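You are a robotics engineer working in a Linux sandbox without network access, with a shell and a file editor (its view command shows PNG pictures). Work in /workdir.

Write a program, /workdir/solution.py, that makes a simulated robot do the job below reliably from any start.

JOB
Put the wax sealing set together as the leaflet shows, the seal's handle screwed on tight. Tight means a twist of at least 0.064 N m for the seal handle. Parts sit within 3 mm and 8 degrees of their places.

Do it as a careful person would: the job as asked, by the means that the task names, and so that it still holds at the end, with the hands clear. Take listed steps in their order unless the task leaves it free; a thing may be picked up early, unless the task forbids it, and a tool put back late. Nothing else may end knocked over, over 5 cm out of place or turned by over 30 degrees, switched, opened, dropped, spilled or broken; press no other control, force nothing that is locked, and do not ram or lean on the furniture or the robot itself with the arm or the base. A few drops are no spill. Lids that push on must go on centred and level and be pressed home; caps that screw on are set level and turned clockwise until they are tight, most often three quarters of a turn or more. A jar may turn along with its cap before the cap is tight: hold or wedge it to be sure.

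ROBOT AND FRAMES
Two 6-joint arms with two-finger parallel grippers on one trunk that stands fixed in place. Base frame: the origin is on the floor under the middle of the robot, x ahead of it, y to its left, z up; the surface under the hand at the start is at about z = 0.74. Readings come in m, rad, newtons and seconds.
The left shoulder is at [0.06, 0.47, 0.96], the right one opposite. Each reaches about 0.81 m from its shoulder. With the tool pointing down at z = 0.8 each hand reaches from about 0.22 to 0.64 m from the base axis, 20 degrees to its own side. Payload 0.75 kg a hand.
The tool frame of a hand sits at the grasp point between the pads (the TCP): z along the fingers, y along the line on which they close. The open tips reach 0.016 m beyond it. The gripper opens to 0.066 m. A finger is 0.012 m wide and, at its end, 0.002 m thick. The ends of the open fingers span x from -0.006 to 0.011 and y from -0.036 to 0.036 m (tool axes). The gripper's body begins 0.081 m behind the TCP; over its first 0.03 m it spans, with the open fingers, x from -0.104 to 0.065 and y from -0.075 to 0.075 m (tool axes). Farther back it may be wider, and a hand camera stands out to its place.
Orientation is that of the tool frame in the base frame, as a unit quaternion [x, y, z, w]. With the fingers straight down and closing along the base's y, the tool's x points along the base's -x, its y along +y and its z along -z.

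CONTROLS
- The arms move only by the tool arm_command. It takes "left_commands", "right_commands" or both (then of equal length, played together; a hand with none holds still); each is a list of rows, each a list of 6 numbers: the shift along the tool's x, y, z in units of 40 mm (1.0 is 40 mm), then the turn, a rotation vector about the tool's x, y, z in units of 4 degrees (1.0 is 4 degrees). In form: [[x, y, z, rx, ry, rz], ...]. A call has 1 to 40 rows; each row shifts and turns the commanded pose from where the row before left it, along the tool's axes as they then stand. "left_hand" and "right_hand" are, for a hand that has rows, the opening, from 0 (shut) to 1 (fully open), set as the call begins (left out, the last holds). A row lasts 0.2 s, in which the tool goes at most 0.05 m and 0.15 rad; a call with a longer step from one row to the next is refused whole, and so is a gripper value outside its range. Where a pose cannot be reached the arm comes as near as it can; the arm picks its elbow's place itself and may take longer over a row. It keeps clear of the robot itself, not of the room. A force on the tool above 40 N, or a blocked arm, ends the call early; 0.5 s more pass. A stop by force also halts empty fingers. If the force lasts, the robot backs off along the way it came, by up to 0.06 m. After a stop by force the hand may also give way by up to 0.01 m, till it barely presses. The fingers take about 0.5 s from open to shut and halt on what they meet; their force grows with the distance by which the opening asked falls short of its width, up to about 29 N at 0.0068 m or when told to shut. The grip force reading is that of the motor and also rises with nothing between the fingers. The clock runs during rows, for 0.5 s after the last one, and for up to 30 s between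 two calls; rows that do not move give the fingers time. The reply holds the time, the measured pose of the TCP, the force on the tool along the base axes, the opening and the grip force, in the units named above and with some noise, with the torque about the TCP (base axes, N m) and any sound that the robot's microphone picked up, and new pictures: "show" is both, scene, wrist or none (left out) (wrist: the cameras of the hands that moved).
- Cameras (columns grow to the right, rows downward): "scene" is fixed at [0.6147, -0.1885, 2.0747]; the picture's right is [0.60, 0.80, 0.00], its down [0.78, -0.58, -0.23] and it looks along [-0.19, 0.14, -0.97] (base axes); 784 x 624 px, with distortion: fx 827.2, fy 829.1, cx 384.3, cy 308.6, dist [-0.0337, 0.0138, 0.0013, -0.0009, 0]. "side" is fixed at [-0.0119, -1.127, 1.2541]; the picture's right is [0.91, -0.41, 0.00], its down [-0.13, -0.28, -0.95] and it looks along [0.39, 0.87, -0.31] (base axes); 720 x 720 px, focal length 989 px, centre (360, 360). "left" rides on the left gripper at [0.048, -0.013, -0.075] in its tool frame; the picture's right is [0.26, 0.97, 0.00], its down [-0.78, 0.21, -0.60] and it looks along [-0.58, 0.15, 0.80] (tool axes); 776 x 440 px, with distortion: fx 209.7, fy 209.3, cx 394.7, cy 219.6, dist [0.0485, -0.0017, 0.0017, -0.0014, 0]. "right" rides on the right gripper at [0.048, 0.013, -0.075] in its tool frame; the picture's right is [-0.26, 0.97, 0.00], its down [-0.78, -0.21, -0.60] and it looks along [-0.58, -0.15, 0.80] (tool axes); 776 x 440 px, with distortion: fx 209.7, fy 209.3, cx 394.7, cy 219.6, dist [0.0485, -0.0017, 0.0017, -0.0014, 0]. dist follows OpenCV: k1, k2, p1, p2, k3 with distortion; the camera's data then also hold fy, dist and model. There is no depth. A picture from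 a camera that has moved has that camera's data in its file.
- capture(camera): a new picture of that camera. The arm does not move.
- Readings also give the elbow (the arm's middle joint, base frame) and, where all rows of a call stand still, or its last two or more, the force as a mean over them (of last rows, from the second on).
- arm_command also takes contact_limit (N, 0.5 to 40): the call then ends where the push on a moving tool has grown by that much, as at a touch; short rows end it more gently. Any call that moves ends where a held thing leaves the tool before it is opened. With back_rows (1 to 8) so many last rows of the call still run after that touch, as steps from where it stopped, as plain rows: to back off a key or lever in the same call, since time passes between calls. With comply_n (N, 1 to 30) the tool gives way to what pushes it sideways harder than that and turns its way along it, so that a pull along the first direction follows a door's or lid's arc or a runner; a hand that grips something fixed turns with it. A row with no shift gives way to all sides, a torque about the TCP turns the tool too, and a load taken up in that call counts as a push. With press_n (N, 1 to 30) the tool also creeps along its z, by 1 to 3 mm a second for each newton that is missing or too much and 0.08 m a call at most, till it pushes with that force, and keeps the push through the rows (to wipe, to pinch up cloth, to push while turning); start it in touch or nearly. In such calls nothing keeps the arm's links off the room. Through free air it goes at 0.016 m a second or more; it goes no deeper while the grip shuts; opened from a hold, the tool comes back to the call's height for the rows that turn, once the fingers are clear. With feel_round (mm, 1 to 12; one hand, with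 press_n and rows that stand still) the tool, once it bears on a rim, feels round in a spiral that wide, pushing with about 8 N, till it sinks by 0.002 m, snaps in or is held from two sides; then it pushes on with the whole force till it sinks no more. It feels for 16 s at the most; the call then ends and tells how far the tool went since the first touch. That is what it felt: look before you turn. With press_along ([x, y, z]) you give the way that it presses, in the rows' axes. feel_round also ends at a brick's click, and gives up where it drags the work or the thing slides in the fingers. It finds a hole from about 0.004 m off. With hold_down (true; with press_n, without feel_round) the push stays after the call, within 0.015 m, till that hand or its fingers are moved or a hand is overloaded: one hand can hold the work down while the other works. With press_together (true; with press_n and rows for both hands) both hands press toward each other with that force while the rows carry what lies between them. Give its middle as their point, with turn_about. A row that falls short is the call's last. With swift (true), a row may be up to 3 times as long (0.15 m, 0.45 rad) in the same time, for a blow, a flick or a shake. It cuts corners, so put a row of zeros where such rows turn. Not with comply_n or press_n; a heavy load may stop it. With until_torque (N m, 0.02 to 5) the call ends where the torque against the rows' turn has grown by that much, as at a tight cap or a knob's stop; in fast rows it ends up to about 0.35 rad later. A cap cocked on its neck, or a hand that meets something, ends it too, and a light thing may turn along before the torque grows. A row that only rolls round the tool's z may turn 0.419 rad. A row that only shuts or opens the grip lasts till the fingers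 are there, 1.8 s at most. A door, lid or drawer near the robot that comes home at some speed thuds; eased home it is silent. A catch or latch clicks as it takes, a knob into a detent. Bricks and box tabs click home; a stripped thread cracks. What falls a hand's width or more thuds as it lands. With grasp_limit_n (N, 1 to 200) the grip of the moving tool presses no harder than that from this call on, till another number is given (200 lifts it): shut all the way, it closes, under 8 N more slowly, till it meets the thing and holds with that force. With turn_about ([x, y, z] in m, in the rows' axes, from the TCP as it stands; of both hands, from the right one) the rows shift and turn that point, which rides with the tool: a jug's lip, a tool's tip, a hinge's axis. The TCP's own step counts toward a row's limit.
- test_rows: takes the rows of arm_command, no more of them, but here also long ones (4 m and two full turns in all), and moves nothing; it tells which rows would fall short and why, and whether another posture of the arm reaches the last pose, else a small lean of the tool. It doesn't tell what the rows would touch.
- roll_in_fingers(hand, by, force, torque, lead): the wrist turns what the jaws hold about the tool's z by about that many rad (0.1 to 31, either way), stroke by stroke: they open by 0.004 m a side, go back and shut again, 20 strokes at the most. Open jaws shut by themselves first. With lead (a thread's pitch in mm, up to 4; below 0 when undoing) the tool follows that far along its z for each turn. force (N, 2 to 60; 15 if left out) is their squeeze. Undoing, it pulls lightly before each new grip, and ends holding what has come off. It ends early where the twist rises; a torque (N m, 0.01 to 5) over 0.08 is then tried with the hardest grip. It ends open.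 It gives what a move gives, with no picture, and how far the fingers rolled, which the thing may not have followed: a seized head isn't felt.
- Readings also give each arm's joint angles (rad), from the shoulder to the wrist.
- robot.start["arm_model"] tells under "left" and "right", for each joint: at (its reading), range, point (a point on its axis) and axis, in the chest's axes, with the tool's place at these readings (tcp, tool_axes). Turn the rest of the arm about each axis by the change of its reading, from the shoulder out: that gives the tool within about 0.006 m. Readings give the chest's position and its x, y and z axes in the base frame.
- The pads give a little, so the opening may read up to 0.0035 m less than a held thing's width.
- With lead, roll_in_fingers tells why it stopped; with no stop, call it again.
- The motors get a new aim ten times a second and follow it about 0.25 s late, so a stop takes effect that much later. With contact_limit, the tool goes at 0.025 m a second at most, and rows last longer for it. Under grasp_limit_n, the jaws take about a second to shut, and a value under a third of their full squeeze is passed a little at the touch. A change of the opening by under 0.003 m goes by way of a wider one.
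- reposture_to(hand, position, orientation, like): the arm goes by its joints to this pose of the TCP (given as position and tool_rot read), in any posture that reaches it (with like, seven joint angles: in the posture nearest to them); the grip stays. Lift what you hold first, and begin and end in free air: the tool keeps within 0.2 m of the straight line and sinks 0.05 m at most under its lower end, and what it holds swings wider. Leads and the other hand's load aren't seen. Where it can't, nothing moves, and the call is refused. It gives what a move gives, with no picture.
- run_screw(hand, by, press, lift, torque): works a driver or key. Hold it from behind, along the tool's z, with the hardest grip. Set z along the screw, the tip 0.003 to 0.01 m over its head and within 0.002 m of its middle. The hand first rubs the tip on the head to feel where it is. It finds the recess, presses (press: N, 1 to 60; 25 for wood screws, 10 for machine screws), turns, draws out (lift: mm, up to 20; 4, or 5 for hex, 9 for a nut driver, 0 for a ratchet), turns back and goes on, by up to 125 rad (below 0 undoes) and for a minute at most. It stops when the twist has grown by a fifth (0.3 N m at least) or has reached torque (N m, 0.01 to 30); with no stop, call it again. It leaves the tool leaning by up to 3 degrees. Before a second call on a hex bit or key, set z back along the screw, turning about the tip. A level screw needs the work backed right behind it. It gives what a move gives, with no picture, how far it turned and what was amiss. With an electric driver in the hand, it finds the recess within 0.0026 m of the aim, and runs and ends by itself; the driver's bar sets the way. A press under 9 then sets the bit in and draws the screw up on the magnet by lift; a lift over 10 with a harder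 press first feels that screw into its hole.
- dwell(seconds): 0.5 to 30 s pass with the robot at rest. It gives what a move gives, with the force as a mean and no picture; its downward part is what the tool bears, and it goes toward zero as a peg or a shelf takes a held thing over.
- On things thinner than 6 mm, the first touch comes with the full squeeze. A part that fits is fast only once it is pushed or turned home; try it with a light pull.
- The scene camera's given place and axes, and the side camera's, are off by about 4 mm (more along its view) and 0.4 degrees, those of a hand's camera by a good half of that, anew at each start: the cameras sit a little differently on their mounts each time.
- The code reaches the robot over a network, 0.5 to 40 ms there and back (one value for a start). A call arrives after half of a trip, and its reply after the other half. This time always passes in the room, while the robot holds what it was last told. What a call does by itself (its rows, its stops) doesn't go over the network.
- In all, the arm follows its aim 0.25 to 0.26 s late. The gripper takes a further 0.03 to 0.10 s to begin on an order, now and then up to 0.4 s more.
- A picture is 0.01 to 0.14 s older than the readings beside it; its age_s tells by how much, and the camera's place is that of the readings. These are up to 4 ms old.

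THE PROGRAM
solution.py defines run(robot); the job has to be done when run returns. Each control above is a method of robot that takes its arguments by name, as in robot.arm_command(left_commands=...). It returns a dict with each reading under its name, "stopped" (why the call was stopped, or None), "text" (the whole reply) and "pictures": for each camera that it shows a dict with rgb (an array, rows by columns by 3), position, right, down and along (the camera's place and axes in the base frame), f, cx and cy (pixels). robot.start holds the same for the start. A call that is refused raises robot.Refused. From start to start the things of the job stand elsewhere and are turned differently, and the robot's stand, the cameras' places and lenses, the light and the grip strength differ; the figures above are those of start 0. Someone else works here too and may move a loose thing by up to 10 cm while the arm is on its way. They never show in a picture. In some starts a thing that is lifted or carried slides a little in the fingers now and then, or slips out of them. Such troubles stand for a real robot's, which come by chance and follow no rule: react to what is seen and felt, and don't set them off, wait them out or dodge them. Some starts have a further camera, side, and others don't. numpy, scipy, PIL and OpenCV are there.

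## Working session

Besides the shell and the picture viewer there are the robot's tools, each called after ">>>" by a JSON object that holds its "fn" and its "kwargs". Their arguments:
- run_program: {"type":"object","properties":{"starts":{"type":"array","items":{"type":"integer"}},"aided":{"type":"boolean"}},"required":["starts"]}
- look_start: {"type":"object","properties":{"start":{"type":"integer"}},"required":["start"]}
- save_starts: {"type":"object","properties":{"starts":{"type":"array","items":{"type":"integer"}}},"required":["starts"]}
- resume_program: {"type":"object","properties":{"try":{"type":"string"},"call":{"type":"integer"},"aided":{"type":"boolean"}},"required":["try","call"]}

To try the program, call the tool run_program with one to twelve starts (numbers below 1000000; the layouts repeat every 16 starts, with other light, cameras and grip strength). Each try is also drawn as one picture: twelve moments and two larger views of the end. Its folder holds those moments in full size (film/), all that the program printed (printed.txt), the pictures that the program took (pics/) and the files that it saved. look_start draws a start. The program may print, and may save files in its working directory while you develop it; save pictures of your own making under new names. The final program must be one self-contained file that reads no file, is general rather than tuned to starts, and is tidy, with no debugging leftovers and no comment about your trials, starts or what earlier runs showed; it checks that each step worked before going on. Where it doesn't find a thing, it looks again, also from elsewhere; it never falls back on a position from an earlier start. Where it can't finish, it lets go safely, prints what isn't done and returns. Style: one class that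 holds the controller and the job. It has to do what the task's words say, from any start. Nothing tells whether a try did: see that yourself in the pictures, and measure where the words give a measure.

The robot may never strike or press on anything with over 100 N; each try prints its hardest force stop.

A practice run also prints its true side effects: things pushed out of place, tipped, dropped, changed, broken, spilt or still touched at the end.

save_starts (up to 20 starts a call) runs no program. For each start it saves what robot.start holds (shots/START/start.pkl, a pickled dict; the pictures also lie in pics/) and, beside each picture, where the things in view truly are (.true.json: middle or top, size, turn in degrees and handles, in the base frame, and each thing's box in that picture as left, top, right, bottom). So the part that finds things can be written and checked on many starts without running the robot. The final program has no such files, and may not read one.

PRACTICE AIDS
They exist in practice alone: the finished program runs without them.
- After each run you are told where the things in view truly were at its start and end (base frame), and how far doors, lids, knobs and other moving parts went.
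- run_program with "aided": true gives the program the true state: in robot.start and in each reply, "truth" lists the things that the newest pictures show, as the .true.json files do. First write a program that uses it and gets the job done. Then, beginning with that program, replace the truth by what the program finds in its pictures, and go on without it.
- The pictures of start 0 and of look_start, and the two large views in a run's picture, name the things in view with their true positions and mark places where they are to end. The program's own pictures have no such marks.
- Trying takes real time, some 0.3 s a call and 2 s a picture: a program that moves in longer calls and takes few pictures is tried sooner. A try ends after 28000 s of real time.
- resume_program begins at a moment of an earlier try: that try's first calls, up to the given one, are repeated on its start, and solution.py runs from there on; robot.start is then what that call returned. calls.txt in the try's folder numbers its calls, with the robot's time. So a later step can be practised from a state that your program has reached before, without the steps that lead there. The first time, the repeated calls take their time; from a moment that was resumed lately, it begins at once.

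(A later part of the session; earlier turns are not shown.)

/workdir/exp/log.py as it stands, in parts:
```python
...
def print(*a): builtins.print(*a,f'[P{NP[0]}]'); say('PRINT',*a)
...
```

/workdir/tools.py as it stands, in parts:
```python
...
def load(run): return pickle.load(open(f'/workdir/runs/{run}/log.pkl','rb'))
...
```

```bash
cd /workdir && cat src/d_find.py src/a_scene.py; cat mk.sh; cat dev.py | head -40
```

```text
    # -------------------------------------------------------------- finding things

    def riders(self, name):
        return [other for other in self.parts() if self.parent[other] == name]

    def fit_at(self, view, name, T, doubt):
        """Fits a thing that rests near T to the picture; None if too little of it would show."""
        back = inv(self.where(view.camera))
        turn, rows = np.kron(np.eye(2), back[:3, :3]), self.edges_of(view, name, T)
        if len(rows) >= 12:
            return locate(view, back @ T, rows, turn @ doubt @ turn.T, self.rng)

    def off_seat(self, name, point):
        """How far a point lies from a part's place on the board."""
        return norm((self.where("board") @ PARTS[name].seats[0])[:3, 3] - point) if "board" in self.local else np.inf

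    def rate(self, view, top, name, T, doubt=RESTING):
        """How well a thing at T fits the picture by its edges and its colour, from 0 to 1.

        The scene camera cannot tell the tealight from its empty brass recess, which may glare just as white.
        """
        if name == "tealight" and view.camera == "scene" and self.off_seat(name, T[:3, 3]) < 0.02:
            return 0.0
        fit = self.fit_at(view, name, T, doubt)
        if fit is None or fit.share < (FOUND if view.camera == "scene" else PLAIN * FAINT.get(name, 1)):
            return 0.0
        T, look = self.where(view.camera) @ fit.pose, LOOKS[name]
        pixels = np.rint(project(top, apply(inv(top.given) @ T, look.patches))).astype(int)
        column, row = np.clip(pixels, 0, np.array(EXTENT) - 1).T
        patches = apply(T, look.patches)
        if any(depth_in(SHAPES[other], apply(inv(self.where(other)), patches)).max() > -MM
               for other in set(self.parts()) - self.lost - {name}):
            return 0.0
        misses = sum(other == name and norm(at - patches.mean(0)[:2]) < 0.015 for other, at in self.missed)
        return fit.share ** 2 * np.sqrt(tinted(top.colours[row, column], look.tint).mean()) * 0.75 ** misses

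    def come_to_rest(self, name, T, eye):
        """How a part that shows from eye as if it lay on the table at T lies on the things there, if any."""
        others = [(SHAPES[other], inv(self.where(other))) for other in set(self.parts()) - self.lost - {name}
                  if norm(self.where(other)[:3, 3] - T[:3, 3]) < 0.2]
        centre, heights = LOOKS[name].patches.mean(0), np.arange(0, 76, 2) * MM
        ray = eye - apply(T, centre)
        for step in range(4):
            skin, middle = apply(T, SHAPES[name].skin), apply(T, centre)
            columns = skin[:, None] * [1, 1, 0] + (TABLE + heights[:, None] + 2 * MM) * UP
            solid = np.zeros(columns.shape[:2], bool)
            for body, back in others:
                solid |= depth_in(body, apply(back, columns)) > MM
            if not step and not solid.any():
                return None
            floor, arms = TABLE + (solid * (heights + 4 * MM)).max(1), (skin - middle)[:, [1, 0]] * [1, -1]
            lift, *tilts = linprog([1] + [MM] * 4, -np.c_[np.ones(len(skin)), arms, -arms], skin[:, 2] - floor,
                                   bounds=[(None, None)] + [(0, 0.25)] * 4).x
            turn = rot((tilts[0] - tilts[2], tilts[1] - tilts[3], 0))
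            T = pose(middle + lift * ray / ray[2], turn) @ pose(-middle) @ T
        return T

    def odds(self, name, T):
        """How likely a thing is to be at T: near where it left the hand, or else not far from the board."""
        at = apply(T, LOOKS[name].patches.mean(0))[:2]
        if name in self.left_at:
            return np.interp(norm(at - self.left_at[name][:2]), (0.12, 0.3), (1.6, 0))
        away = 0 if name == "board" or "board" in self.lost else norm(at - self.where("board")[:2, 3])
        return np.interp(away, (0.3, 0.42), (1, 0.5))

    def resting_places(self, view, top, name):
        """Where a thing may lie, on the table or on other things, as odds, parent, pose and doubt.

        Only a hand's camera is near enough to tell a toppled head from one that stands.
        """
        for rest in LOOKS[name].rests[:1 if name == "head" and view.camera == "scene" else None]:
            doubt = RESTING + (tilt_of(rest) > DEG) * spread(0.5, 1) + (tilt_of(rest) > 1) * spread((3, 3, 0), 0)
            places = likely_places(top, name, rest, CORNER[0] if name == "board" else self.leaflet)
            if name in RODS and name in self.left_at and tilt_of(rest) < DEG:
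                places = standing_places(view, inv(self.where(view.camera)), name, self.left_at[name], self.leaflet)
            for T in places:
                if name == "board" and self.riders(name) and T[:3, 0] @ self.where(name)[:3, 0] < 0:
                    T = T @ flat(0, 0, 0, np.pi)
                odds = self.odds(name, T) * (0.85 if name == "head" and tilt_of(rest) > DEG else 1)
                if odds and name in PARTS and (U := self.come_to_rest(name, T, top.given[:3, 3])) is not None:
                    yield 0.6 * odds, None, U, doubt + spread((1, 1, 3), 4)
                    odds *= 0.5
                if odds:
                    yield odds, None, T, doubt

    def own_places(self, name):
        """The places made for a part that it may be in, or have tipped from, given like resting places."""
        if name in PILLARS and "rack" not in self.lost:
            for hole in RACK_HOLES:
                yield 1.7, "rack", hole, spread(0.4, 0.7)
        if name in self.left_at and self.off_seat(name, self.left_at[name]) < 0.04:
            seat, yaw = PARTS[name].seats[0], yaw_of(self.relative(name, "board")[0])
            for turn in range(0, 360, 4 if name == "spoon" else 360):
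                yield 1.3, "board", flat(*seat[:3, 3], yaw + turn * DEG), spread(1, 2)
            for turn in range(-30, 31, 5) if name == "spoon" else ():
                yield 1.2, None, self.where("board") @ seat @ flat(0, 0, 0, turn * DEG) @ TIPPED_SPOON, spread(2, 4)

    def spot(self, view, top, name):
        """Seeks a thing anywhere on the table and takes it into the belief; gives whether it is found."""
        merit = 0.3 if name in self.lost else max(0.3, 1.3 * self.rate(view, top, name, self.where(name)))
        rated = [(odds * self.rate(view, top, name, self.where(parent) @ T, RESTING if parent else doubt),
                  parent, T, doubt)
                 for odds, parent, T, doubt in [*self.own_places(name), *self.resting_places(view, top, name)]]
        score, parent, T, doubt = max(rated, key=lambda place: place[0], default=[0] * 4)
        if score <= merit:
            return False
        self.suppose(name, parent, T, doubt + (parent is None) * spread((30, 30, 0), (0, 0, 20)))
        if parent == "board":
            self.doubted.add(name)
        elif parent is None:
            fit = self.fit_at(view, name, T, doubt)
            self.correct(name, view.camera, fit.pose, fit.information)
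            self.loosen(name, 0.3 * doubt)
        if name == "head":
            self.turn_head(view)
        return True

    def map_table(self, top):
        """Notes the other things on the table, and the table's own extent."""
        points = on_table(*np.meshgrid(*map(np.arange, EXTENT)))
        bare = (tinted(cv2.blur(top.colours, (3, 3)), BARE) > 0.3) & (points[..., 0] < self.leaflet - 0.004)
        bare = cv2.morphologyEx(np.uint8(bare & (top.masked == 0)), cv2.MORPH_OPEN, np.ones((5, 5)))
        regions = cv2.findContours(bare, cv2.RETR_EXTERNAL, cv2.CHAIN_APPROX_SIMPLE)[0]
        table = cv2.fillConvexPoly(0 * bare, cv2.convexHull(max(regions, key=cv2.contourArea)), 1)
        inside = cv2.distanceTransform(table, cv2.DIST_L2, 3) * GRAIN
        for name in set(self.parts()) - self.lost:
            mask_hull(top, apply(inv(top.given) @ self.where(name), SHAPES[name].skin), 4)
        other = np.uint8((inside > 0.01) & (bare == 0) & (top.masked == 0))
        other = cv2.morphologyEx(other, cv2.MORPH_OPEN, np.ones((5, 5)))
        self.clutter = lifted(points[::3, ::3][other[::3, ::3] > 0], top.given[:3, 3], 0.024)
        self.ground = points[::10, ::10][inside[::10, ::10] > 0.035]

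    def review(self, camera):
        """Checks the loose things against a new picture and seeks those that are lost or have moved."""
        view = self.capture(camera)
        seen = self.take_in(view)
        top = overhead(view, self.where(view.camera))
        for name in LOOKS:
            moved = (camera == "scene" and name not in [*seen, *self.left_at] and self.parent.get(name, name) is None
                     and len(self.edges_of(view, name)) > 20)
            if (name in self.lost or moved) and self.spot(view, top, name):
                self.lost.discard(name)
                if name == "board" and camera == "scene" and not len(self.ground):
                    self.leaflet = leaflet_foot(top, self.where(name))
        if camera == "scene" and "board" not in self.lost and not any(map(self.held, SIDES)):
            self.map_table(top)

    def search_near(self, hand, x, y):
        """Seeks the lost things about a point on the table with a hand's camera."""
        point = np.array([x, y, TABLE])
        if self.lost and self.view_from(hand, point - 0.06 * heading(bearing(hand, point)), 0.16):
            self.review(hand)

    def survey(self):
        """Finds what is lost: where a hand last had it, with the scene camera, with the arms elsewhere, and all over."""
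        for x, y, _ in [self.left_at[name] for name in sorted(self.lost & set(self.left_at))]:
            for hand in sorted(SIDES, key=lambda hand: -SIDES[hand] * y):
                self.search_near(hand, x, y)
        for ahead in (0.26, 0.12):
            for hand in SIDES:
                self.park(hand, ahead)
            self.review("scene")
            if not self.lost:
                return
            self.left_at = {name: at for name, at in self.left_at.items() if name not in self.lost}
        for behind, y in product((0.08, 0.2), (0.24, 0.08, -0.08, -0.24)):
            self.search_near("left" if y > 0 else "right", self.leaflet - behind, y)
        if self.lost:
            raise RuntimeError("cannot find: " + ", ".join(sorted(self.lost)))

    def align(self, hand):
        """Learns an arm's errors from what its camera shows of the board and the rack."""
        seen = []
        for name, distance in [("board", 0.13), ("rack", 0.1), ("board", 0.18), ("rack", 0.16)]:
            if len(seen) < 2 and self.view_from(hand, self.where(name)[:3, 3], distance):
                seen += {name} & set(self.look(hand))
        if not seen:
            raise RuntimeError(f"the {hand} hand's camera does not find the board")
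        self.aligned.add(hand)


# ------------------------------------------------------------------ the table from above

# The picture from above: a pixel's size, its far left corner on the table, its columns and rows.
GRAIN, CORNER, EXTENT = 1.5 * MM, np.array([0.78, 0.48]), (640, 380)
DARK_WOOD, LIGHT_WOOD = [(0.22, -0.13, -0.5, 0.1, 0.09, 0.35)], [(0.19, -0.28, 0.08, 0.09, 0.1, 0.25)]
WHITE = [(0.01, -0.03, 0.4, 0.08, 0.12, 0.17)]
RED = [(0.5, -0.1, -0.55, 0.15, 0.15, 0.4), (0.85, -0.08, -1.1, 0.25, 0.15, 0.45)]
BRASS = [(0.25, -1.0, -0.1, 0.15, 0.3, 0.55), (0.08, -0.35, 0.1, 0.07, 0.15, 0.45), *WHITE]
BARE = [(0, 0, -0.15, 0.06, 0.06, 0.4)]


def looks(tint, patches, period, *rests, gaps=()):
    """How a thing shows from above: its colour at these points, after what turn it looks the same, how it lies.

    A tint lists log(red / green), log(blue / green) and log(green) against the table, then their tolerances.
    A rest is a height and a pitch (mm, degrees). Gaps are points at which it has another colour.
    """
    poses = [pose((0, 0, z * MM), rot((0, pitch * DEG, 0))) for z, pitch in rests]
    return SimpleNamespace(tint=np.array(tint), patches=np.array(patches) * MM, gaps=np.reshape(gaps, (-1, 3)) * MM,
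                           period=period * DEG, rests=poses)


LOOKS = {
    "board": looks(DARK_WOOD, list(product((15, 30, 75), (-35, -22, 22, 35), [14])), 360, (0, 0),
                   gaps=STOVE + circle(10, 12)),
    "rack": looks(LIGHT_WOOD, list(product((-84, -46, 0, 46, 84), (-18, 18), [11.7])), 180, (0, 0)),
    "ring": looks(DARK_WOOD, circle(23, 9.7), 120, (0, 0), gaps=HOLES + 8 * UP),
    "spoon": looks(RED, circle(6, -5), 360, (15, 6.6)),
    "tealight": looks(WHITE, circle(11, 15), 0, (0, 0)),
    "handle": looks(RED, circle(5, 52), 0, (0, 0), (7, 83.5)),
    "head": looks(BRASS, circle(8, 7), 90, (0, 0), (11.9, 90), (17, 141)),
    **dict.fromkeys(PILLARS, looks(BRASS, list(product([0], (-3.7, 0, 3.7), range(12, 45, 8))), 0, (6, 90), (0, 0))),
}


def on_table(column, row):
    return np.stack(np.broadcast_arrays(CORNER[0] - GRAIN * row, CORNER[1] - GRAIN * column, TABLE), -1)


def lifted(points, eye, height):
    """Where the rays from eye to these points pass that high over the table."""
    return eye + (points - eye) * (1 - height / (eye[2] - TABLE))


def overhead(view, T):
    """The view of a camera at T, redrawn as if it looked straight down, with its colours against the table's."""
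    points = on_table(*np.meshgrid(*map(np.arange, EXTENT)))
    source = project(view, apply(inv(T), points)).astype(np.float32)
    cy, cx = (CORNER - T[:2, 3]) / GRAIN
    top = make_view(dict(rgb=cv2.remap(view.rgb, source, None, cv2.INTER_CUBIC), position=T[:3, 3], cx=cx, cy=cy,
                         right=(0, -1, 0), down=(-1, 0, 0), along=(0, 0, -1), f=(T[2, 3] - TABLE) / GRAIN))
    top.masked[~shows(view, source)] = 1
    colours = np.log(top.tones + 8) @ np.array([[1, 0, 0], [-1, -1, 1], [0, 1, 0]], np.float32)
    middle = (np.abs(points[..., :2] - (0.47, 0)) < (0.12, 0.3)).all(-1) & (top.masked == 0)
    top.colours = colours - np.median(colours[middle], 0)
    return top


def tinted(colours, tint):
    """How well colours fit a tint, from 0 to 1."""
    return np.max([np.exp(-0.5 * (((colours - t[:3]) / t[3:]) ** 2).sum(-1)) for t in np.array(tint, np.float32)], 0)


def likely_places(top, name, rest, farthest):
    """The poses on the table, up to so far ahead, at which a thing resting that way best fits the view from above."""
    look, eye, body = LOOKS[name], top.given[:3, 3], SHAPES[name]
    period = look.period if tilt_of(rest) < 0.5 else 2 * np.pi
    anchor = apply(rest, look.patches.mean(0))
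    centred = pose(anchor * [-1, -1, 0]) @ rest
    reach = norm(apply(centred, body.skin)[:, :2]).max()
    half = int(reach / GRAIN / (1 - 0.07 / (eye[2] - TABLE))) + 16
    layers = [np.maximum(edge_maps(top, 1) @ np.float32(way[:2]), -0.05) for way in circle(1, 0, 12)]
    colour = tinted(top.colours, look.tint)
    layers = np.pad(layers + [0.4 * colour, -0.2 * cv2.blur(colour, (3, 3))], ((0, 0), (half, half), (half, half)))
    unmasked = SimpleNamespace(**{**vars(top), "masked": 0 * top.masked})
    best, yaws = np.zeros((2, *EXTENT[::-1]), np.float32)
    for yaw in np.linspace(0, period, int(period * reach / (3 * GRAIN)) + 1, endpoint=False):
        T = inv(top.given) @ flat(*np.clip(eye[:2], (0.4, -0.1), (0.5, 0.1)), TABLE, yaw) @ centred
        rows = outline(unmasked, body, T)
        pixels, normals = edge_pixels(top, T, rows[::len(rows) // 150 + 1])
        ways = np.floor(np.arctan2(*normals.T[::-1]) / np.pi * 12).astype(int) % 12
        patches, gaps = (project(top, apply(T, points)) for points in (look.patches, look.gaps))
        score = np.zeros_like(best)
        for at, kinds in ((pixels, ways), (patches, [12] * len(patches)), (gaps, [13] * len(gaps))):
            at = np.clip(np.rint(at - project(top, apply(T, look.patches.mean(0)))).astype(int) + half, 0, 2 * half)
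            for k, (x, y) in zip(kinds, at):
                cv2.scaleAdd(layers[k, y:y + EXTENT[1], x:x + EXTENT[0]], 1 / len(at), score, score)
        yaws[score > best], best = yaw, np.maximum(best, score)
    best[:int((CORNER[0] - farthest) / GRAIN)] = 0
    peaks = np.argwhere((best == cv2.dilate(best, np.ones((15, 15)))) & (best > 0.3))
    for row, column in peaks[np.argsort(-best[tuple(peaks.T)])[:15]]:
        yield flat(*lifted(on_table(column, row), eye, anchor[2])[:2], TABLE, yaws[row, column]) @ centred


def standing_places(view, back, name, centre, farthest):
    """The poses near centre at which a tall round thing, standing on the table, best fits a view (back: its frame)."""
    steps = np.arange(-0.12, 0.12, MM)
    points = np.r_[centre[:2], TABLE] + np.stack(np.broadcast_arrays(steps[:, None], steps, 0), -1).reshape(-1, 3)
    facing = np.arctan2(*(points - inv(back)[:3, 3]).T[1::-1])
    poses = nudged_poses(pose(), np.c_[points, facing[:, None] * UP])
    plain = shows(view, project(view, apply(back, points + 0.03 * UP))) & (points[:, 0] < farthest)
    rows = outline(view, SHAPES[name], back @ poses[np.argmin(norm(points[:, :2] - centre[:2]) + ~plain)])
    if len(rows) >= 12:
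        scores = [edge_scores(view, back @ some, rows[::len(rows) // 60 + 1], 1) for some in np.array_split(poses, 4)]
        scores = (plain * np.concatenate(scores)).reshape(len(steps), -1)
        peaks = np.flatnonzero((scores == cv2.dilate(scores, np.ones((7, 7)))) & (scores > 0.1))
        yield from poses[peaks[np.argsort(-scores.flat[peaks])[:20]]]


def leaflet_foot(top, board):
    """How far ahead the leaflet stands: the first long edge across the table behind the board."""
    far, y = apply(board, SHAPES["board"].skin)[:, 0].max(), np.linspace(-0.17, 0.17, 110)
    feet, slants = np.arange(far + 0.008, far + 0.16, GRAIN), np.linspace(-0.1, 0.1, 21)
    x = feet[:, None, None] + slants[:, None] * y
    pixels = np.stack(np.broadcast_arrays(CORNER[1] - board[1, 3] - y, CORNER[0] - x), -1) / GRAIN
    pixels = pixels.reshape(-1, len(y), 2).astype(np.float32)
    level = -cv2.remap(edge_maps(top, 1)[..., 0], pixels, None, cv2.INTER_LINEAR)
    lines = level.mean(1).reshape(x.shape[:2]).max(1)
    return feet[np.argmax(lines > max(0.2, 0.5 * lines.max()))]
#!/bin/sh
cd /workdir; cat src/*.py exp/truth.py exp/log.py "$@" > solution.py; python -m py_compile solution.py
import glob,pickle,json,time,sys
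exec(''.join(open(f).read() for f in sorted(glob.glob('/workdir/src/*.py'))))
from tools import *
np.set_printoptions(precision=2,suppress=True,linewidth=170)
exec(open('/workdir/exp/truth.py').read())
def draw(A,view,k=2,box=None,mask=True):
    im=cv2.resize(view.rgb,None,fx=k,fy=k,interpolation=cv2.INTER_CUBIC); back=inv(A.where(view.camera))
    if mask:
        m=cv2.resize(view.masked,None,fx=k,fy=k,interpolation=cv2.INTER_NEAREST); im[(cv2.dilate(m,np.ones((3,3)))-m)>0]=(80,80,255)
    for n in A.parts():
        rows=A.edges_of(view,n)
        for p in project(view,apply(back@A.where(n),rows[:,0])): cv2.circle(im,tuple(np.int32(((p+.5)*k-.5)*16)),10,(0,255,255),-1,cv2.LINE_AA,4)
    if box is not None: im=im[int(box[1]*k):int((box[1]+box[3])*k),int(box[0]*k):int((box[0]+box[2])*k)]
    return im if view.camera=='scene' else im[::-1,::-1]
```

```bash
cd /workdir && cat src/e_hand.py src/f_job.py
```

```text
    # -------------------------------------------------------------- taking and putting

    def blindness(self, hand, T, point):
        """A cost for the seated spoon's standing between a point and the camera of a hand at T."""
        if not self.seated("spoon"):
            return 0.0
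        sight = point + np.linspace(0.3, 1, 12)[:, None] * (apply(T, MOUNTS[hand][:3, 3]) - point)
        return 3 * max(0, 1 + depth_in(SHAPES["spoon"], apply(inv(self.where("spoon")), sight)).max() / 0.024)

    def plan(self, name, start, ends):
        """The easiest hand, grasp and end for taking a part from start (None: as it is held) to one of the ends."""
        kind, obstacles, cramps = PARTS[name], self.obstacles(name), {}
        hands, grasps, widths, costs = SIDES, kind.grasps, kind.widths, kind.costs
        if start is None:
            hands, grasps = [self.parent[name]], inv(self.local[name])[None]
            widths, costs = [self.width(hands[0])], 0
        elif tilt_of(start) > 30 * DEG:
            costs = np.where(widths > STUD, costs, np.inf)

        def cramp(T, width):
            key = (np.round(T, 3) + 0).tobytes(), width
            if key not in cramps:
                room = self.room(T, width, obstacles)
                cramps[key] = np.inf if room < -2.5 * MM else max(0, 1 - room / (2 * MM)) ** 2
            return cramps[key]

        best = SimpleNamespace(cost=np.inf)
        for hand, turn in product(hands, [pose()] if start is None else labellings(name, start)):
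            strains = costs + self.strain(hand, ends[:, None] @ grasps, 0.06 * (start is not None))
            if start is not None:
                strains = strains + self.strain(hand, start @ turn @ grasps, 0.06)
            for end, k in zip(*np.unravel_index(np.argsort(strains, None), strains.shape)):
                cost = strains[end, k]
                if cost >= best.cost:
                    break
                if start is not None:
                    cost += cramp(start @ turn @ grasps[k], widths[k] + PLAY)
                if cost < best.cost:
                    cost += cramp(ends[end] @ grasps[k], widths[k] + RELEASE)
                    cost += (name != "spoon") * self.blindness(hand, ends[end] @ grasps[k], ends[end, :3, 3])
                if cost < best.cost:
                    best = SimpleNamespace(cost=cost, hand=hand, grasp=grasps[k], width=widths[k], end=end, turn=turn)
        return best

    def plan_stopover(self, name, start, rests=None):
        """The easiest plan by way of a place on the bare table, where the part is set down and taken anew."""
        rests, turns = rests or LOOKS[name].rests[:2], inv(PARTS[name].seats[0]) @ PARTS[name].seats
        others, ground = cKDTree(self.obstacles(name)[:, :2]), cKDTree(self.ground[:, :2])
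        middle = self.ground[np.abs(self.ground[:, 1]) < 0.25]
        best, tried = SimpleNamespace(cost=np.inf), 0
        for point in self.rng.permutation(np.repeat(middle, 4, 0)):
            place = flat(*point, self.rng.uniform(0, 2 * np.pi)) @ rests[tried % len(rests)]
            skin = apply(place, SHAPES[name].skin)[:, :2]
            if tried >= 30 * len(rests) + 150 / len(turns):
                break
            if others.query(skin)[0].min() > 0.012 and ground.query(skin)[0].max() < 0.025:
                tried += 1
                plan = self.plan(name, start, place @ turns)
                if plan.cost < best.cost:
                    plan.place = place @ turns[plan.end]
                    onward = self.plan(name, place, self.where("board") @ PARTS[name].seats).cost
                    plan.cost += min(onward, 50) if start is None or tilt_of(start) > 10 * DEG else onward
                    plan.cost += WOBBLY * (name in PILLARS and tilt_of(place) < DEG)
                    best = min(best, plan, key=lambda plan: plan.cost)
        return best

    def holds(self, hand, name):
        return self.width(hand) > 0.5 * MM and np.abs(self.width(hand) + MM - PARTS[name].widths).min() < 0.005

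    def take(self, name, plan):
        """Picks a part up, and checks by the fingers' width and a picture that the hand has it.

        Gives False, with the hand still clear, if a closer look shows that the plan does not fit.
        """
        self.relabel(name, plan.turn)
        hand, grasp, planned = plan.hand, plan.grasp, self.where(name) @ plan.grasp

        def goal(height=0.0):
            return raised(self.where(name) @ grasp, height)

        def plan_fits():
            self.look(hand, name)
            return norm(gap(planned, goal()) * [1, 1, 1, 0.06, 0.06, 0.06]) < 0.012

        over = apply(self.where(name), SHAPES[name].skin)[:, 2].max() - apply(goal(), TIP)[2]
        self.park(OTHER[hand])
        self.travel(hand, goal(over + 0.03), JAW)
        self.loosen(name, spread((0.5, 0.5, 0), (0, 0, 1)))
        if not plan_fits():
            return False
        self.glide(hand, goal(over + 0.008), still=1, **{hand + "_hand": min((plan.width + PLAY) / JAW, 1.0)})
        if not plan_fits():
            return False
        self.glide(hand, goal(0.004), 0.006)
        self.look(hand)
        self.settle(hand, goal(), across=0.8, height=1.3)
        if norm(self.miss(hand, goal(), TIP)[:3]) > 0.008:
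            raise RuntimeError(f"the {hand} hand does not get to the {name}")
        holder = self.parent[name]
        self.attach(name, hand)
        self.fumbles = 0
        if holder:
            self.loosen(holder, spread((2, 2, 0), (0, 0, 1.5)))
        self.grip(hand, 0)
        self.local[name][1, 3] -= apply(self.local[name] @ grasp, TIP)[1]
        self.loosen(name, spread(1, 2.5))
        if not self.holds(hand, name):
            raise self.loss("missed by the fingers", name)
        self.glide(hand, raised(self.where(hand), 0.02), 0.006)
        self.look(hand, name)
        return True

    def offset_under(self, name):
        """Half of how far the tops of the parts that this one fits onto stand off their places on the board."""
        tops = [apply(self.local[other], SHAPES[other].high * UP) - PARTS[other].seats[0, :3, 3]
                for other in UNDER.get(name, ())]
        return np.mean(tops or [0 * UP], 0) * [0.5, 0.5, 0]

    def sink(self, hand, goal, point, entry, across):
        """Lowers a held part in small steps, only while it is in line, until it is down or something bears it."""
        owed, free = 0.0, (self.lag[hand].copy(), self.friction[hand].copy())
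        for _ in range(26):
            miss = self.miss(hand, goal, point)
            height = -miss[2]
            if height < -0.7 * MM:
                break
            lined = norm(miss[:2]) < across * MM or height < entry - 1.5 * MM
            miss = 0.7 * miss
            miss[2] = -2.2 * MM if lined else min(0, entry + 2 * MM - height)
            self.creep(hand, miss, point)
            went = height + self.miss(hand, goal, point)[2]
            owed = max(0, owed - miss[2] - went) * (1 if went < MM and height - went < entry + 2 * MM else 0.5)
            if owed < 2 * MM:
                free = self.lag[hand].copy(), self.friction[hand].copy()
            borne = height < 0.8 * MM or self.reply[hand + "_contact_force"][2] > 7
            if owed > 9 * MM or (went < 0.3 * MM and owed > 3 * MM and borne):
                break
        self.lag[hand], self.friction[hand] = free

    def put(self, name, parent, seat):
        """Sets the held part on a seat in the parent's frame, trying again where it catches, and lets go."""
        hand, needed = self.parent[name], [name, parent] if parent else []
        entry, across = (PARTS[name].entry, 0.6) if parent else (0.0, 3)
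        aside, short = 0 * UP, PARTS[name].short

        def goal(height=0.0):
            shift = aside + self.offset_under(name) if parent else aside
            return raised(self.where(parent) @ pose(shift) @ seat, height) @ inv(self.local[name])

        def mark():
            return apply(self.local[name], PARTS[name].mark)

        def check(doubt=NO_DOUBT):
            """Looks, and gives the part's height over its seat."""
            self.loosen(name, doubt)
            self.look(hand, *needed, wanted=[name])
            return -self.miss(hand, goal(), mark())[2]

        self.park(OTHER[hand])
        self.travel(hand, goal(entry + 0.018))
        height = check(spread(0.5, 1.5))
        for aside in np.r_[np.zeros((2, 3)), circle(0.8 * MM, 0, 4)]:
            if height < entry + 0.003:
                self.glide(hand, raised(self.where(hand), entry + 0.01 - height), 0.005)
                check(spread(0.3, 0.7))
            if self.strain(hand, goal(entry + 0.003)) == np.inf:
                raise RuntimeError(f"the {name} does not reach its place as it is held")
            self.glide(hand, goal(entry + 0.008), 0.005)
            check()
            self.settle(hand, goal(entry + 0.003), mark(), across)
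            check()
            for _ in range(2):
                self.sink(hand, goal(short), mark(), entry, across)
                height = check(spread(0.5, 1))
                if not 2.1 * MM < height < entry - 1.5 * MM:
                    break
            down = height < max(2.1 * MM, entry / 2.5)
            if down or not parent:
                break
        if height > entry + (-1.5 * MM if parent and name in RODS else 0.007):
            raise RuntimeError(f"the {name} does not come down to its place")
        self.follow(hand, [self.joints[hand]])
        self.release(name, parent)
        if down and parent:
            self.local[name] = flat(*seat[:3, 3], yaw_of(self.local[name]))
        self.grip(hand, self.width(hand) + RELEASE)
        self.lift_clear(hand, name)
        self.look(hand, name)

    def release(self, name, parent):
        """Takes a part to have left the hand."""
        self.attach(name, parent)
        self.loosen(name, spread(1, 2))
        self.left_at[name] = self.where(name)[:3, 3]

    def lift_clear(self, hand, name):
        top = apply(self.where(name), SHAPES[name].skin)[:, 2].max()
        height = max(0.02, top + 0.015 - apply(self.where(hand), TIP)[2])
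        self.lag[hand] = SAG.copy()
        self.glide(hand, raised(self.where(hand), height), 0.008, still=1)

    def set_down(self, name):
        """Puts a held part on the bare table: the way it rests there, or else the way it hangs in the hand."""
        hanging = pointing(0 * UP, 0, 0) @ self.local[name]
        lowest = min(0, apply(hanging, SHAPES[name].skin)[:, 2].min())
        for rests in (None, [raised(hanging, 0.004 - lowest)]):
            if (plan := self.plan_stopover(name, None, rests)).cost < np.inf:
                return self.put(name, None, plan.place)
        raise RuntimeError(f"there is no place to set the {name} down")

    # -------------------------------------------------------------- screwing

    def plan_strokes(self):
        """The hand, its grasp and its azimuths, in clockwise order, for the widest stroke about the handle."""
        at, obstacles, options = self.where("handle")[:3, 3], self.obstacles("handle"), []
        for hand, lean in product(SIDES, np.arange(0, 56, 5) * DEG):
            grasp = pointing(KNOB, 0, lean) @ pose(TIP - PAD)
            azimuths = bearing(hand, at) + np.arange(90, -91, -5) * DEG
            poses = np.array([flat(*at, azimuth) @ grasp for azimuth in azimuths])
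            clear = [self.room(T, STROKE_OPENING, obstacles) > 0 for T in poses]
            free = (self.strain(hand, poses, 0.17) < AWKWARD) & clear
            for run in np.split(azimuths[free], np.flatnonzero(np.diff(np.flatnonzero(free)) > 1) + 1):
                options.append((len(run) * (np.cos(lean) - 0.3), hand, grasp, run))
        _, hand, grasp, azimuths = max(options, key=lambda option: option[0])
        if len(azimuths) < 7:
            raise RuntimeError("no hand can turn the handle")
        return hand, grasp, azimuths

    def stroke(self, hand, steps, stride):
        """Grips the handle and turns it clockwise by steps of 5 degrees; gives whether it gets firm.

        It is firm at a high twist, or at half of that over four steps, as when weak fingers slip round it.
        The hand bears down until the fingers are open, so that it cannot lift the head out of its shallow pocket.
        """
        start, axis, lag = self.where(hand), pose(self.where("handle")[:3, 3]), self.lag[hand].copy()
        self.grip(hand, 0)
        if not self.holds(hand, "handle"):
            raise RuntimeError("the fingers have missed the handle")
        made, twists, firm, push = 0, [0.0] * 4, False, PRESS
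        while made < steps and not firm:
            turns = range(made, min(steps, made + (stride if twists[-1] < FIRM_TWIST / 2 else 1)) + 1)
            goals = np.array([axis @ flat(0, 0, 0, -5 * DEG * k) @ inv(axis) @ start for k in turns])
            since, *path = self.readings_for(hand, goals)
            self.follow(hand, path, push=push, since=since)
            push = np.clip(push + 0.3 * (PRESS - self.reply[hand + "_contact_force"][2]), PRESS, 3 * PRESS)
            made, T = turns[-1], self.where(hand)
            twists.append(-forward(hand, self.joints[hand])[0][:3, 2] @ self.reply[hand + "_ft_torque"] - ROLL_FRICTION)
            firm = twists[-1] >= FIRM_TWIST or np.mean(twists[-4:]) >= FIRM_TWIST / 2
            if twists[-1] < FIRM_TWIST / 2:
                miss = self.miss(hand, goals[-1], PAD) * [1, 1, 0, 1, 1, 1]
                self.lag[hand] += 0.6 * np.linalg.solve(jacobian(hand, self.joints[hand], apply(T, PAD)), miss)
        self.turned += 5 * DEG * made
        self.lag[hand] = lag
        self.follow(hand, [self.joints[hand]], push=push - PRESS + 1)
        self.grip(hand, STROKE_OPENING)
        return firm

    def screw(self):
        """Turns the handle down stroke by stroke, until two strokes in a row find it firm on the head."""
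        hand, grasp, azimuths = self.plan_strokes()
        firm = 0

        def goal(azimuth):
            return flat(*self.where("handle")[:3, 3], azimuth) @ grasp

        self.park(OTHER[hand])
        self.travel(hand, raised(goal(azimuths[0]), 0.04), STROKE_OPENING)
        self.look(hand, "handle", "board")
        self.glide(hand, raised(goal(azimuths[0]), 0.003), 0.006)
        self.look(hand, "handle", "board")
        ahead = azimuths
        while not self.tight:
            if not self.seated("handle") or not self.seated("head"):
                raise RuntimeError("the seal has left its place")
            if firm > 3 or self.turned > 14 * np.pi:
                raise RuntimeError("the handle does not screw down")
            self.settle(hand, goal(ahead[0]), PAD, across=1, height=3, turn=2)
            board, low = self.where("board"), self.local["handle"][2, 3] < HANDLE_HOME + 1.9 * MM
            firm = firm + 1 if self.stroke(hand, len(ahead) - 1, 1 if firm else 2 if low else 3) else 0
            self.loosen("handle", spread((0.4, 0.4, 0.7), 0.5))
            self.loosen("board", spread((1.5, 1.5, 0), (0, 0, 3)))
            ahead = azimuths[len(azimuths) // 3:][:9] if firm else azimuths
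            now = np.argmin([norm(gap(self.where(hand), goal(azimuth))[3:]) for azimuth in azimuths])
            shares = np.linspace(0, 1, int(abs(ahead[0] - azimuths[now]) / (6 * DEG)) + 3)[1:]
            back = [raised(goal(azimuths[now] + s * (ahead[0] - azimuths[now])), 0.03 * s * (1 - s)) for s in shares]
            self.follow(hand, [self.readings_for(hand, T) for T in back], 1)
            self.look(hand, "handle", "board")
            firm += wrap(yaw_of(board) - yaw_of(self.where("board"))) > 5 * DEG
            self.tight = firm >= 2 and (self.local["handle"][2, 3] < HANDLE_HOME + 1.9 * MM or self.turned > 7 * np.pi)
        self.lift_clear(hand, "handle")
        self.doubted = set(PARTS)

    # -------------------------------------------------------------- the job

    def seated(self, name):
        """Whether a part is believed to sit in its place on the board."""
        if name in self.lost or self.parent[name] != "board":
            return False
        kind = PARTS[name]
        off = inv(kind.seats[0]) @ self.local[name]
        lowest = HANDLE_HOME - kind.seats[0, 2, 3] if name == "handle" else 0
        return (norm(off[:2, 3]) < 3.2 * MM and lowest - 3 * MM < off[2, 3] < 2.4 * MM and tilt_of(off) < 4 * DEG
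                and (kind.turns < 20 * DEG or abs(wrap(yaw_of(off), kind.turns)) < 6 * DEG))

    def undone(self):
        """The parts that are not in their places, in the leaflet's order; the farthest pillar goes first."""
        if "board" not in self.local:
            return list(PARTS)
        board = self.where("board")
        pillars = sorted(PILLARS, key=lambda name: -(board @ PARTS[name].seats[0])[0, 3])
        return [name for name in ("tealight", *pillars, "ring", "spoon", "head", "handle") if not self.seated(name)]

    def fit(self, name):
        """Brings a part to its place on the board, or a stage nearer where no hand can do that in one go."""
        seats = PARTS[name].seats
        if self.parent[name] not in SIDES:
            plan = self.plan(name, self.where(name), self.where("board") @ seats)
            if plan.cost > 2.5 and (stopover := self.plan_stopover(name, self.where(name))).cost + 0.5 < plan.cost:
                if self.take(name, stopover):
                    self.put(name, None, stopover.place)
                return
            if plan.cost == np.inf:
                raise self.loss("out of the hands' reach", name)
            if not self.take(name, plan):
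                return
        plan = self.plan(name, None, self.where("board") @ seats)
        if plan.cost == np.inf or self.fumbles >= 2:
            return self.set_down(name)
        self.put(name, "board", seats[plan.end])
        if name == "handle":
            self.turned, self.tight = 0.0, False
        elif self.seated(name):
            self.suppose(name, "board", flat(*seats[0, :3, 3], yaw_of(self.local[name])), spread((0.4, 0.4, 0.15), 0.7))

    def inspect(self):
        """Looks the work over, from both sides if need be; a part that plainly is not in its place counts as lost.

        A part that another one covers is judged by that one.
        """
        unseen = {name for name in self.doubted if self.seated(name) and not (name in COVER and self.seated(COVER[name]))}
        for name in unseen:
            self.loosen(name, spread((0.5, 0.5, 0.1), 1))
        self.doubted = set()
        for hand in SIDES:
            if unseen and self.view_from(hand, raised(self.where("board"), 0.03)[:3, 3], 0.09):
                unseen -= set(self.look(hand, "board", wanted=unseen))
        self.lost |= unseen & self.doubted
        self.doubted = set()

    def recover(self):
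        """After a failed step: frees the hands of what they do not really hold, lifts them, and looks anew."""
        for hand in SIDES:
            self.failed_at[hand].append(self.where(hand))
            self.lag[hand] = SAG.copy()
            if (name := self.held(hand)) and not self.holds(hand, name):
                self.release(name, None)
                self.lost.add(name)
            elif name:
                self.lost.discard(name)
                self.fumbles += 1
            if not self.held(hand) and self.width(hand) < JAW - RELEASE:
                self.grip(hand, self.width(hand) + RELEASE)
            if (height := TABLE + 0.11 - apply(self.where(hand), TIP)[2]) > 0:
                self.glide(hand, raised(self.where(hand), height), 0.01)
        self.survey()

    def advance(self):
        """Does the next thing that the job needs."""
        undone = self.undone()
        if self.lost:
            self.survey()
        elif hands := [hand for hand in SIDES if hand not in self.aligned]:
            self.align(hands[0])
        elif spare := [name for name in map(self.held, SIDES) if name and name not in undone[:1]]:
            self.set_down(spare[0])
        elif self.doubted and not any(map(self.held, SIDES)):
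            self.inspect()
        elif undone:
            self.fit(undone[0])
        else:
            self.screw()

    def run(self):
        """Goes on step by step until the job is done, or until the troubles are too many or repeat."""
        failed, troubles = False, []
        for _ in range(60):
            done = self.tight and not (failed or self.lost or self.doubted or self.undone())
            if done or len(troubles) > 12 or troubles[-4:] == troubles[-1:] * 4 != []:
                break
            try:
                self.recover() if failed else self.advance()
                failed = False
            except (RuntimeError, ValueError, self.robot.Refused) as trouble:
                print("Step failed:", trouble)
                failed, troubles = True, troubles + [str(trouble)]
        self.finish()

    def finish(self):
        """Lets go of what is still held, takes the hands away and tells what is not done."""
        for hand in SIDES:
            try:
                if name := self.held(hand):
                    self.set_down(name)
                self.park(hand)
            except (RuntimeError, ValueError, self.robot.Refused) as trouble:
                print(f"The {hand} hand could not withdraw:", trouble)
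        undone = self.undone() + ["tightening the handle"] * (not self.tight)
        print("Not done: " + ", ".join(undone) if undone else "The set is together and the handle is tight.")


def run(robot):
    Assembler(robot).run()
```

```bash
cd /workdir && cat exp/truth.py | head -50; ls shots/1000/pics; python - <<'E'
import json
d=json.load(open('/workdir/shots/1000/pics/000_scene.true.json'))
for t in d['things']: print(t)
E
```

```text
NAMES={'sealing set board':'board','tealight':'tealight','stove pillar':'pillar','stove ring':'ring','melting spoon':'spoon','square seal head':'head','seal handle':'handle','pillar rack':'rack'}
def world(truth,raw=False):
    W={}; k=0
    for t in truth:
        n=NAMES.get(t['name'])
        if not n: continue
        T=flat(*t['centre'][:2],t['foot_top_z'][0],np.radians(t['yaw']))
        if n=='spoon': T[2,3]=0.755; T=T@pose((-0.0395,0,0))@pose(axes=rot((0,6.5*DEG,0)))
        if n=='pillar': k+=1; n=f'pillar {k}'; T[2,3]=.7447
        W[n]=(flat(*t['centre'],np.radians(t['yaw'])),t['tilt']) if raw else T
    return W
def seed(A,truth,noise=0,rng=None):
    for n,T in world(truth).items():
        if noise: T=nudge(T,rng.normal(size=6)*[noise*MM,noise*MM,0,0,0,noise*DEG])
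        A.suppose(n,None,T,spread((2.5,2.5,.4 if n=='spoon' or n in PILLARS else .05),(1,1,3) if n=='spoon' else (.5,.5,1) if n in PILLARS else (.02,.02,3)))
000_left.json
000_left.png
000_left.true.json
000_right.json
000_right.png
000_right.true.json
000_scene.json
000_scene.png
000_scene.true.json
000_side.json
000_side.png
000_side.true.json
{'name': 'sealing set board', 'centre': [0.49, -0.105, 0.747], 'size': [0.17, 0.092, 0.014], 'yaw': -106.0, 'tilt': 0, 'foot_top_z': [0.74, 0.754], 'box': [449, 237, 564, 382]}
{'name': 'tealight', 'centre': [0.484, 0.145, 0.747], 'size': [0.038, 0.038, 0.015], 'yaw': 52.0, 'tilt': 0, 'foot_top_z': [0.74, 0.755], 'box': [371, 150, 399, 180]}
{'name': 'stove pillar', 'centre': [0.347, 0.055, 0.773], 'size': [0.012, 0.012, 0.056], 'yaw': -83.0, 'tilt': 0, 'foot_top_z': [0.745, 0.801], 'box': [332, 257, 344, 278]}
{'name': 'stove pillar', 'centre': [0.352, 0.009, 0.773], 'size': [0.012, 0.012, 0.056], 'yaw': -83.0, 'tilt': 0, 'foot_top_z': [0.745, 0.801], 'box': [358, 283, 368, 303]}
{'name': 'stove pillar', 'centre': [0.358, -0.036, 0.773], 'size': [0.012, 0.012, 0.056], 'yaw': -83.0, 'tilt': 0, 'foot_top_z': [0.745, 0.801], 'box': [383, 309, 394, 329]}
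{'name': 'stove ring', 'centre': [0.481, -0.27, 0.745], 'size': [0.084, 0.084, 0.01], 'yaw': 0.0, 'tilt': 0, 'foot_top_z': [0.74, 0.75], 'box': [548, 383, 619, 453]}
{'name': 'melting spoon', 'centre': [0.377, -0.219, 0.748], 'size': [0.121, 0.04, 0.023], 'yaw': -98.0, 'tilt': 7, 'foot_top_z': [0.729, 0.766], 'box': [457, 387, 520, 483]}
{'name': 'square seal head', 'centre': [0.4, 0.122, 0.75], 'size': [0.024, 0.024, 0.021], 'yaw': -52.0, 'tilt': 0, 'foot_top_z': [0.74, 0.761], 'box': [332, 200, 355, 225]}
{'name': 'seal handle', 'centre': [0.546, 0.116, 0.773], 'size': [0.024, 0.024, 0.066], 'yaw': 60.0, 'tilt': 0, 'foot_top_z': [0.74, 0.806], 'box': [428, 130, 447, 164]}
{'name': 'pillar rack', 'centre': [0.355, -0.013, 0.746], 'size': [0.18, 0.05, 0.012], 'yaw': -83.0, 'tilt': 0, 'foot_top_z': [0.74, 0.752], 'box': [314, 249, 440, 377]}
{'name': 'starry washi roll', 'centre': [0.452, -0.504, 0.747], 'size': [0.042, 0.042, 0.015], 'yaw': -90.0, 'tilt': 0, 'foot_top_z': [0.74, 0.755], 'box': [686, 581, 717, 619]}
{'name': 'daisy washi roll', 'centre': [0.379, -0.504, 0.747], 'size': [0.042, 0.042, 0.015], 'yaw': -90.0, 'tilt': 0, 'foot_top_z': [0.74, 0.755]}
{'name': 'maple washi roll', 'centre': [0.306, -0.504, 0.755], 'size': [0.042, 0.042, 0.03], 'yaw': -90.0, 'tilt': 0, 'foot_top_z': [0.74, 0.77]}
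{'name': 'sealing set leaflet', 'centre': [0.69, -0.091, 0.873], 'size': [0.42, 0.193, 0.265], 'yaw': -93.0, 'tilt': 0, 'foot_top_z': [0.74, 1.005], 'box': [466, -18, 789, 360]}
{'name': 'starry washi roll', 'centre': [0.452, -0.577, 0.747], 'size': [0.042, 0.042, 0.015], 'yaw': -90.0, 'tilt': 0, 'foot_top_z': [0.74, 0.755]}
{'name': 'maple washi roll', 'centre': [0.379, -0.577, 0.747], 'size': [0.042, 0.042, 0.015], 'yaw': -90.0, 'tilt': 0, 'foot_top_z': [0.74, 0.755]}
```

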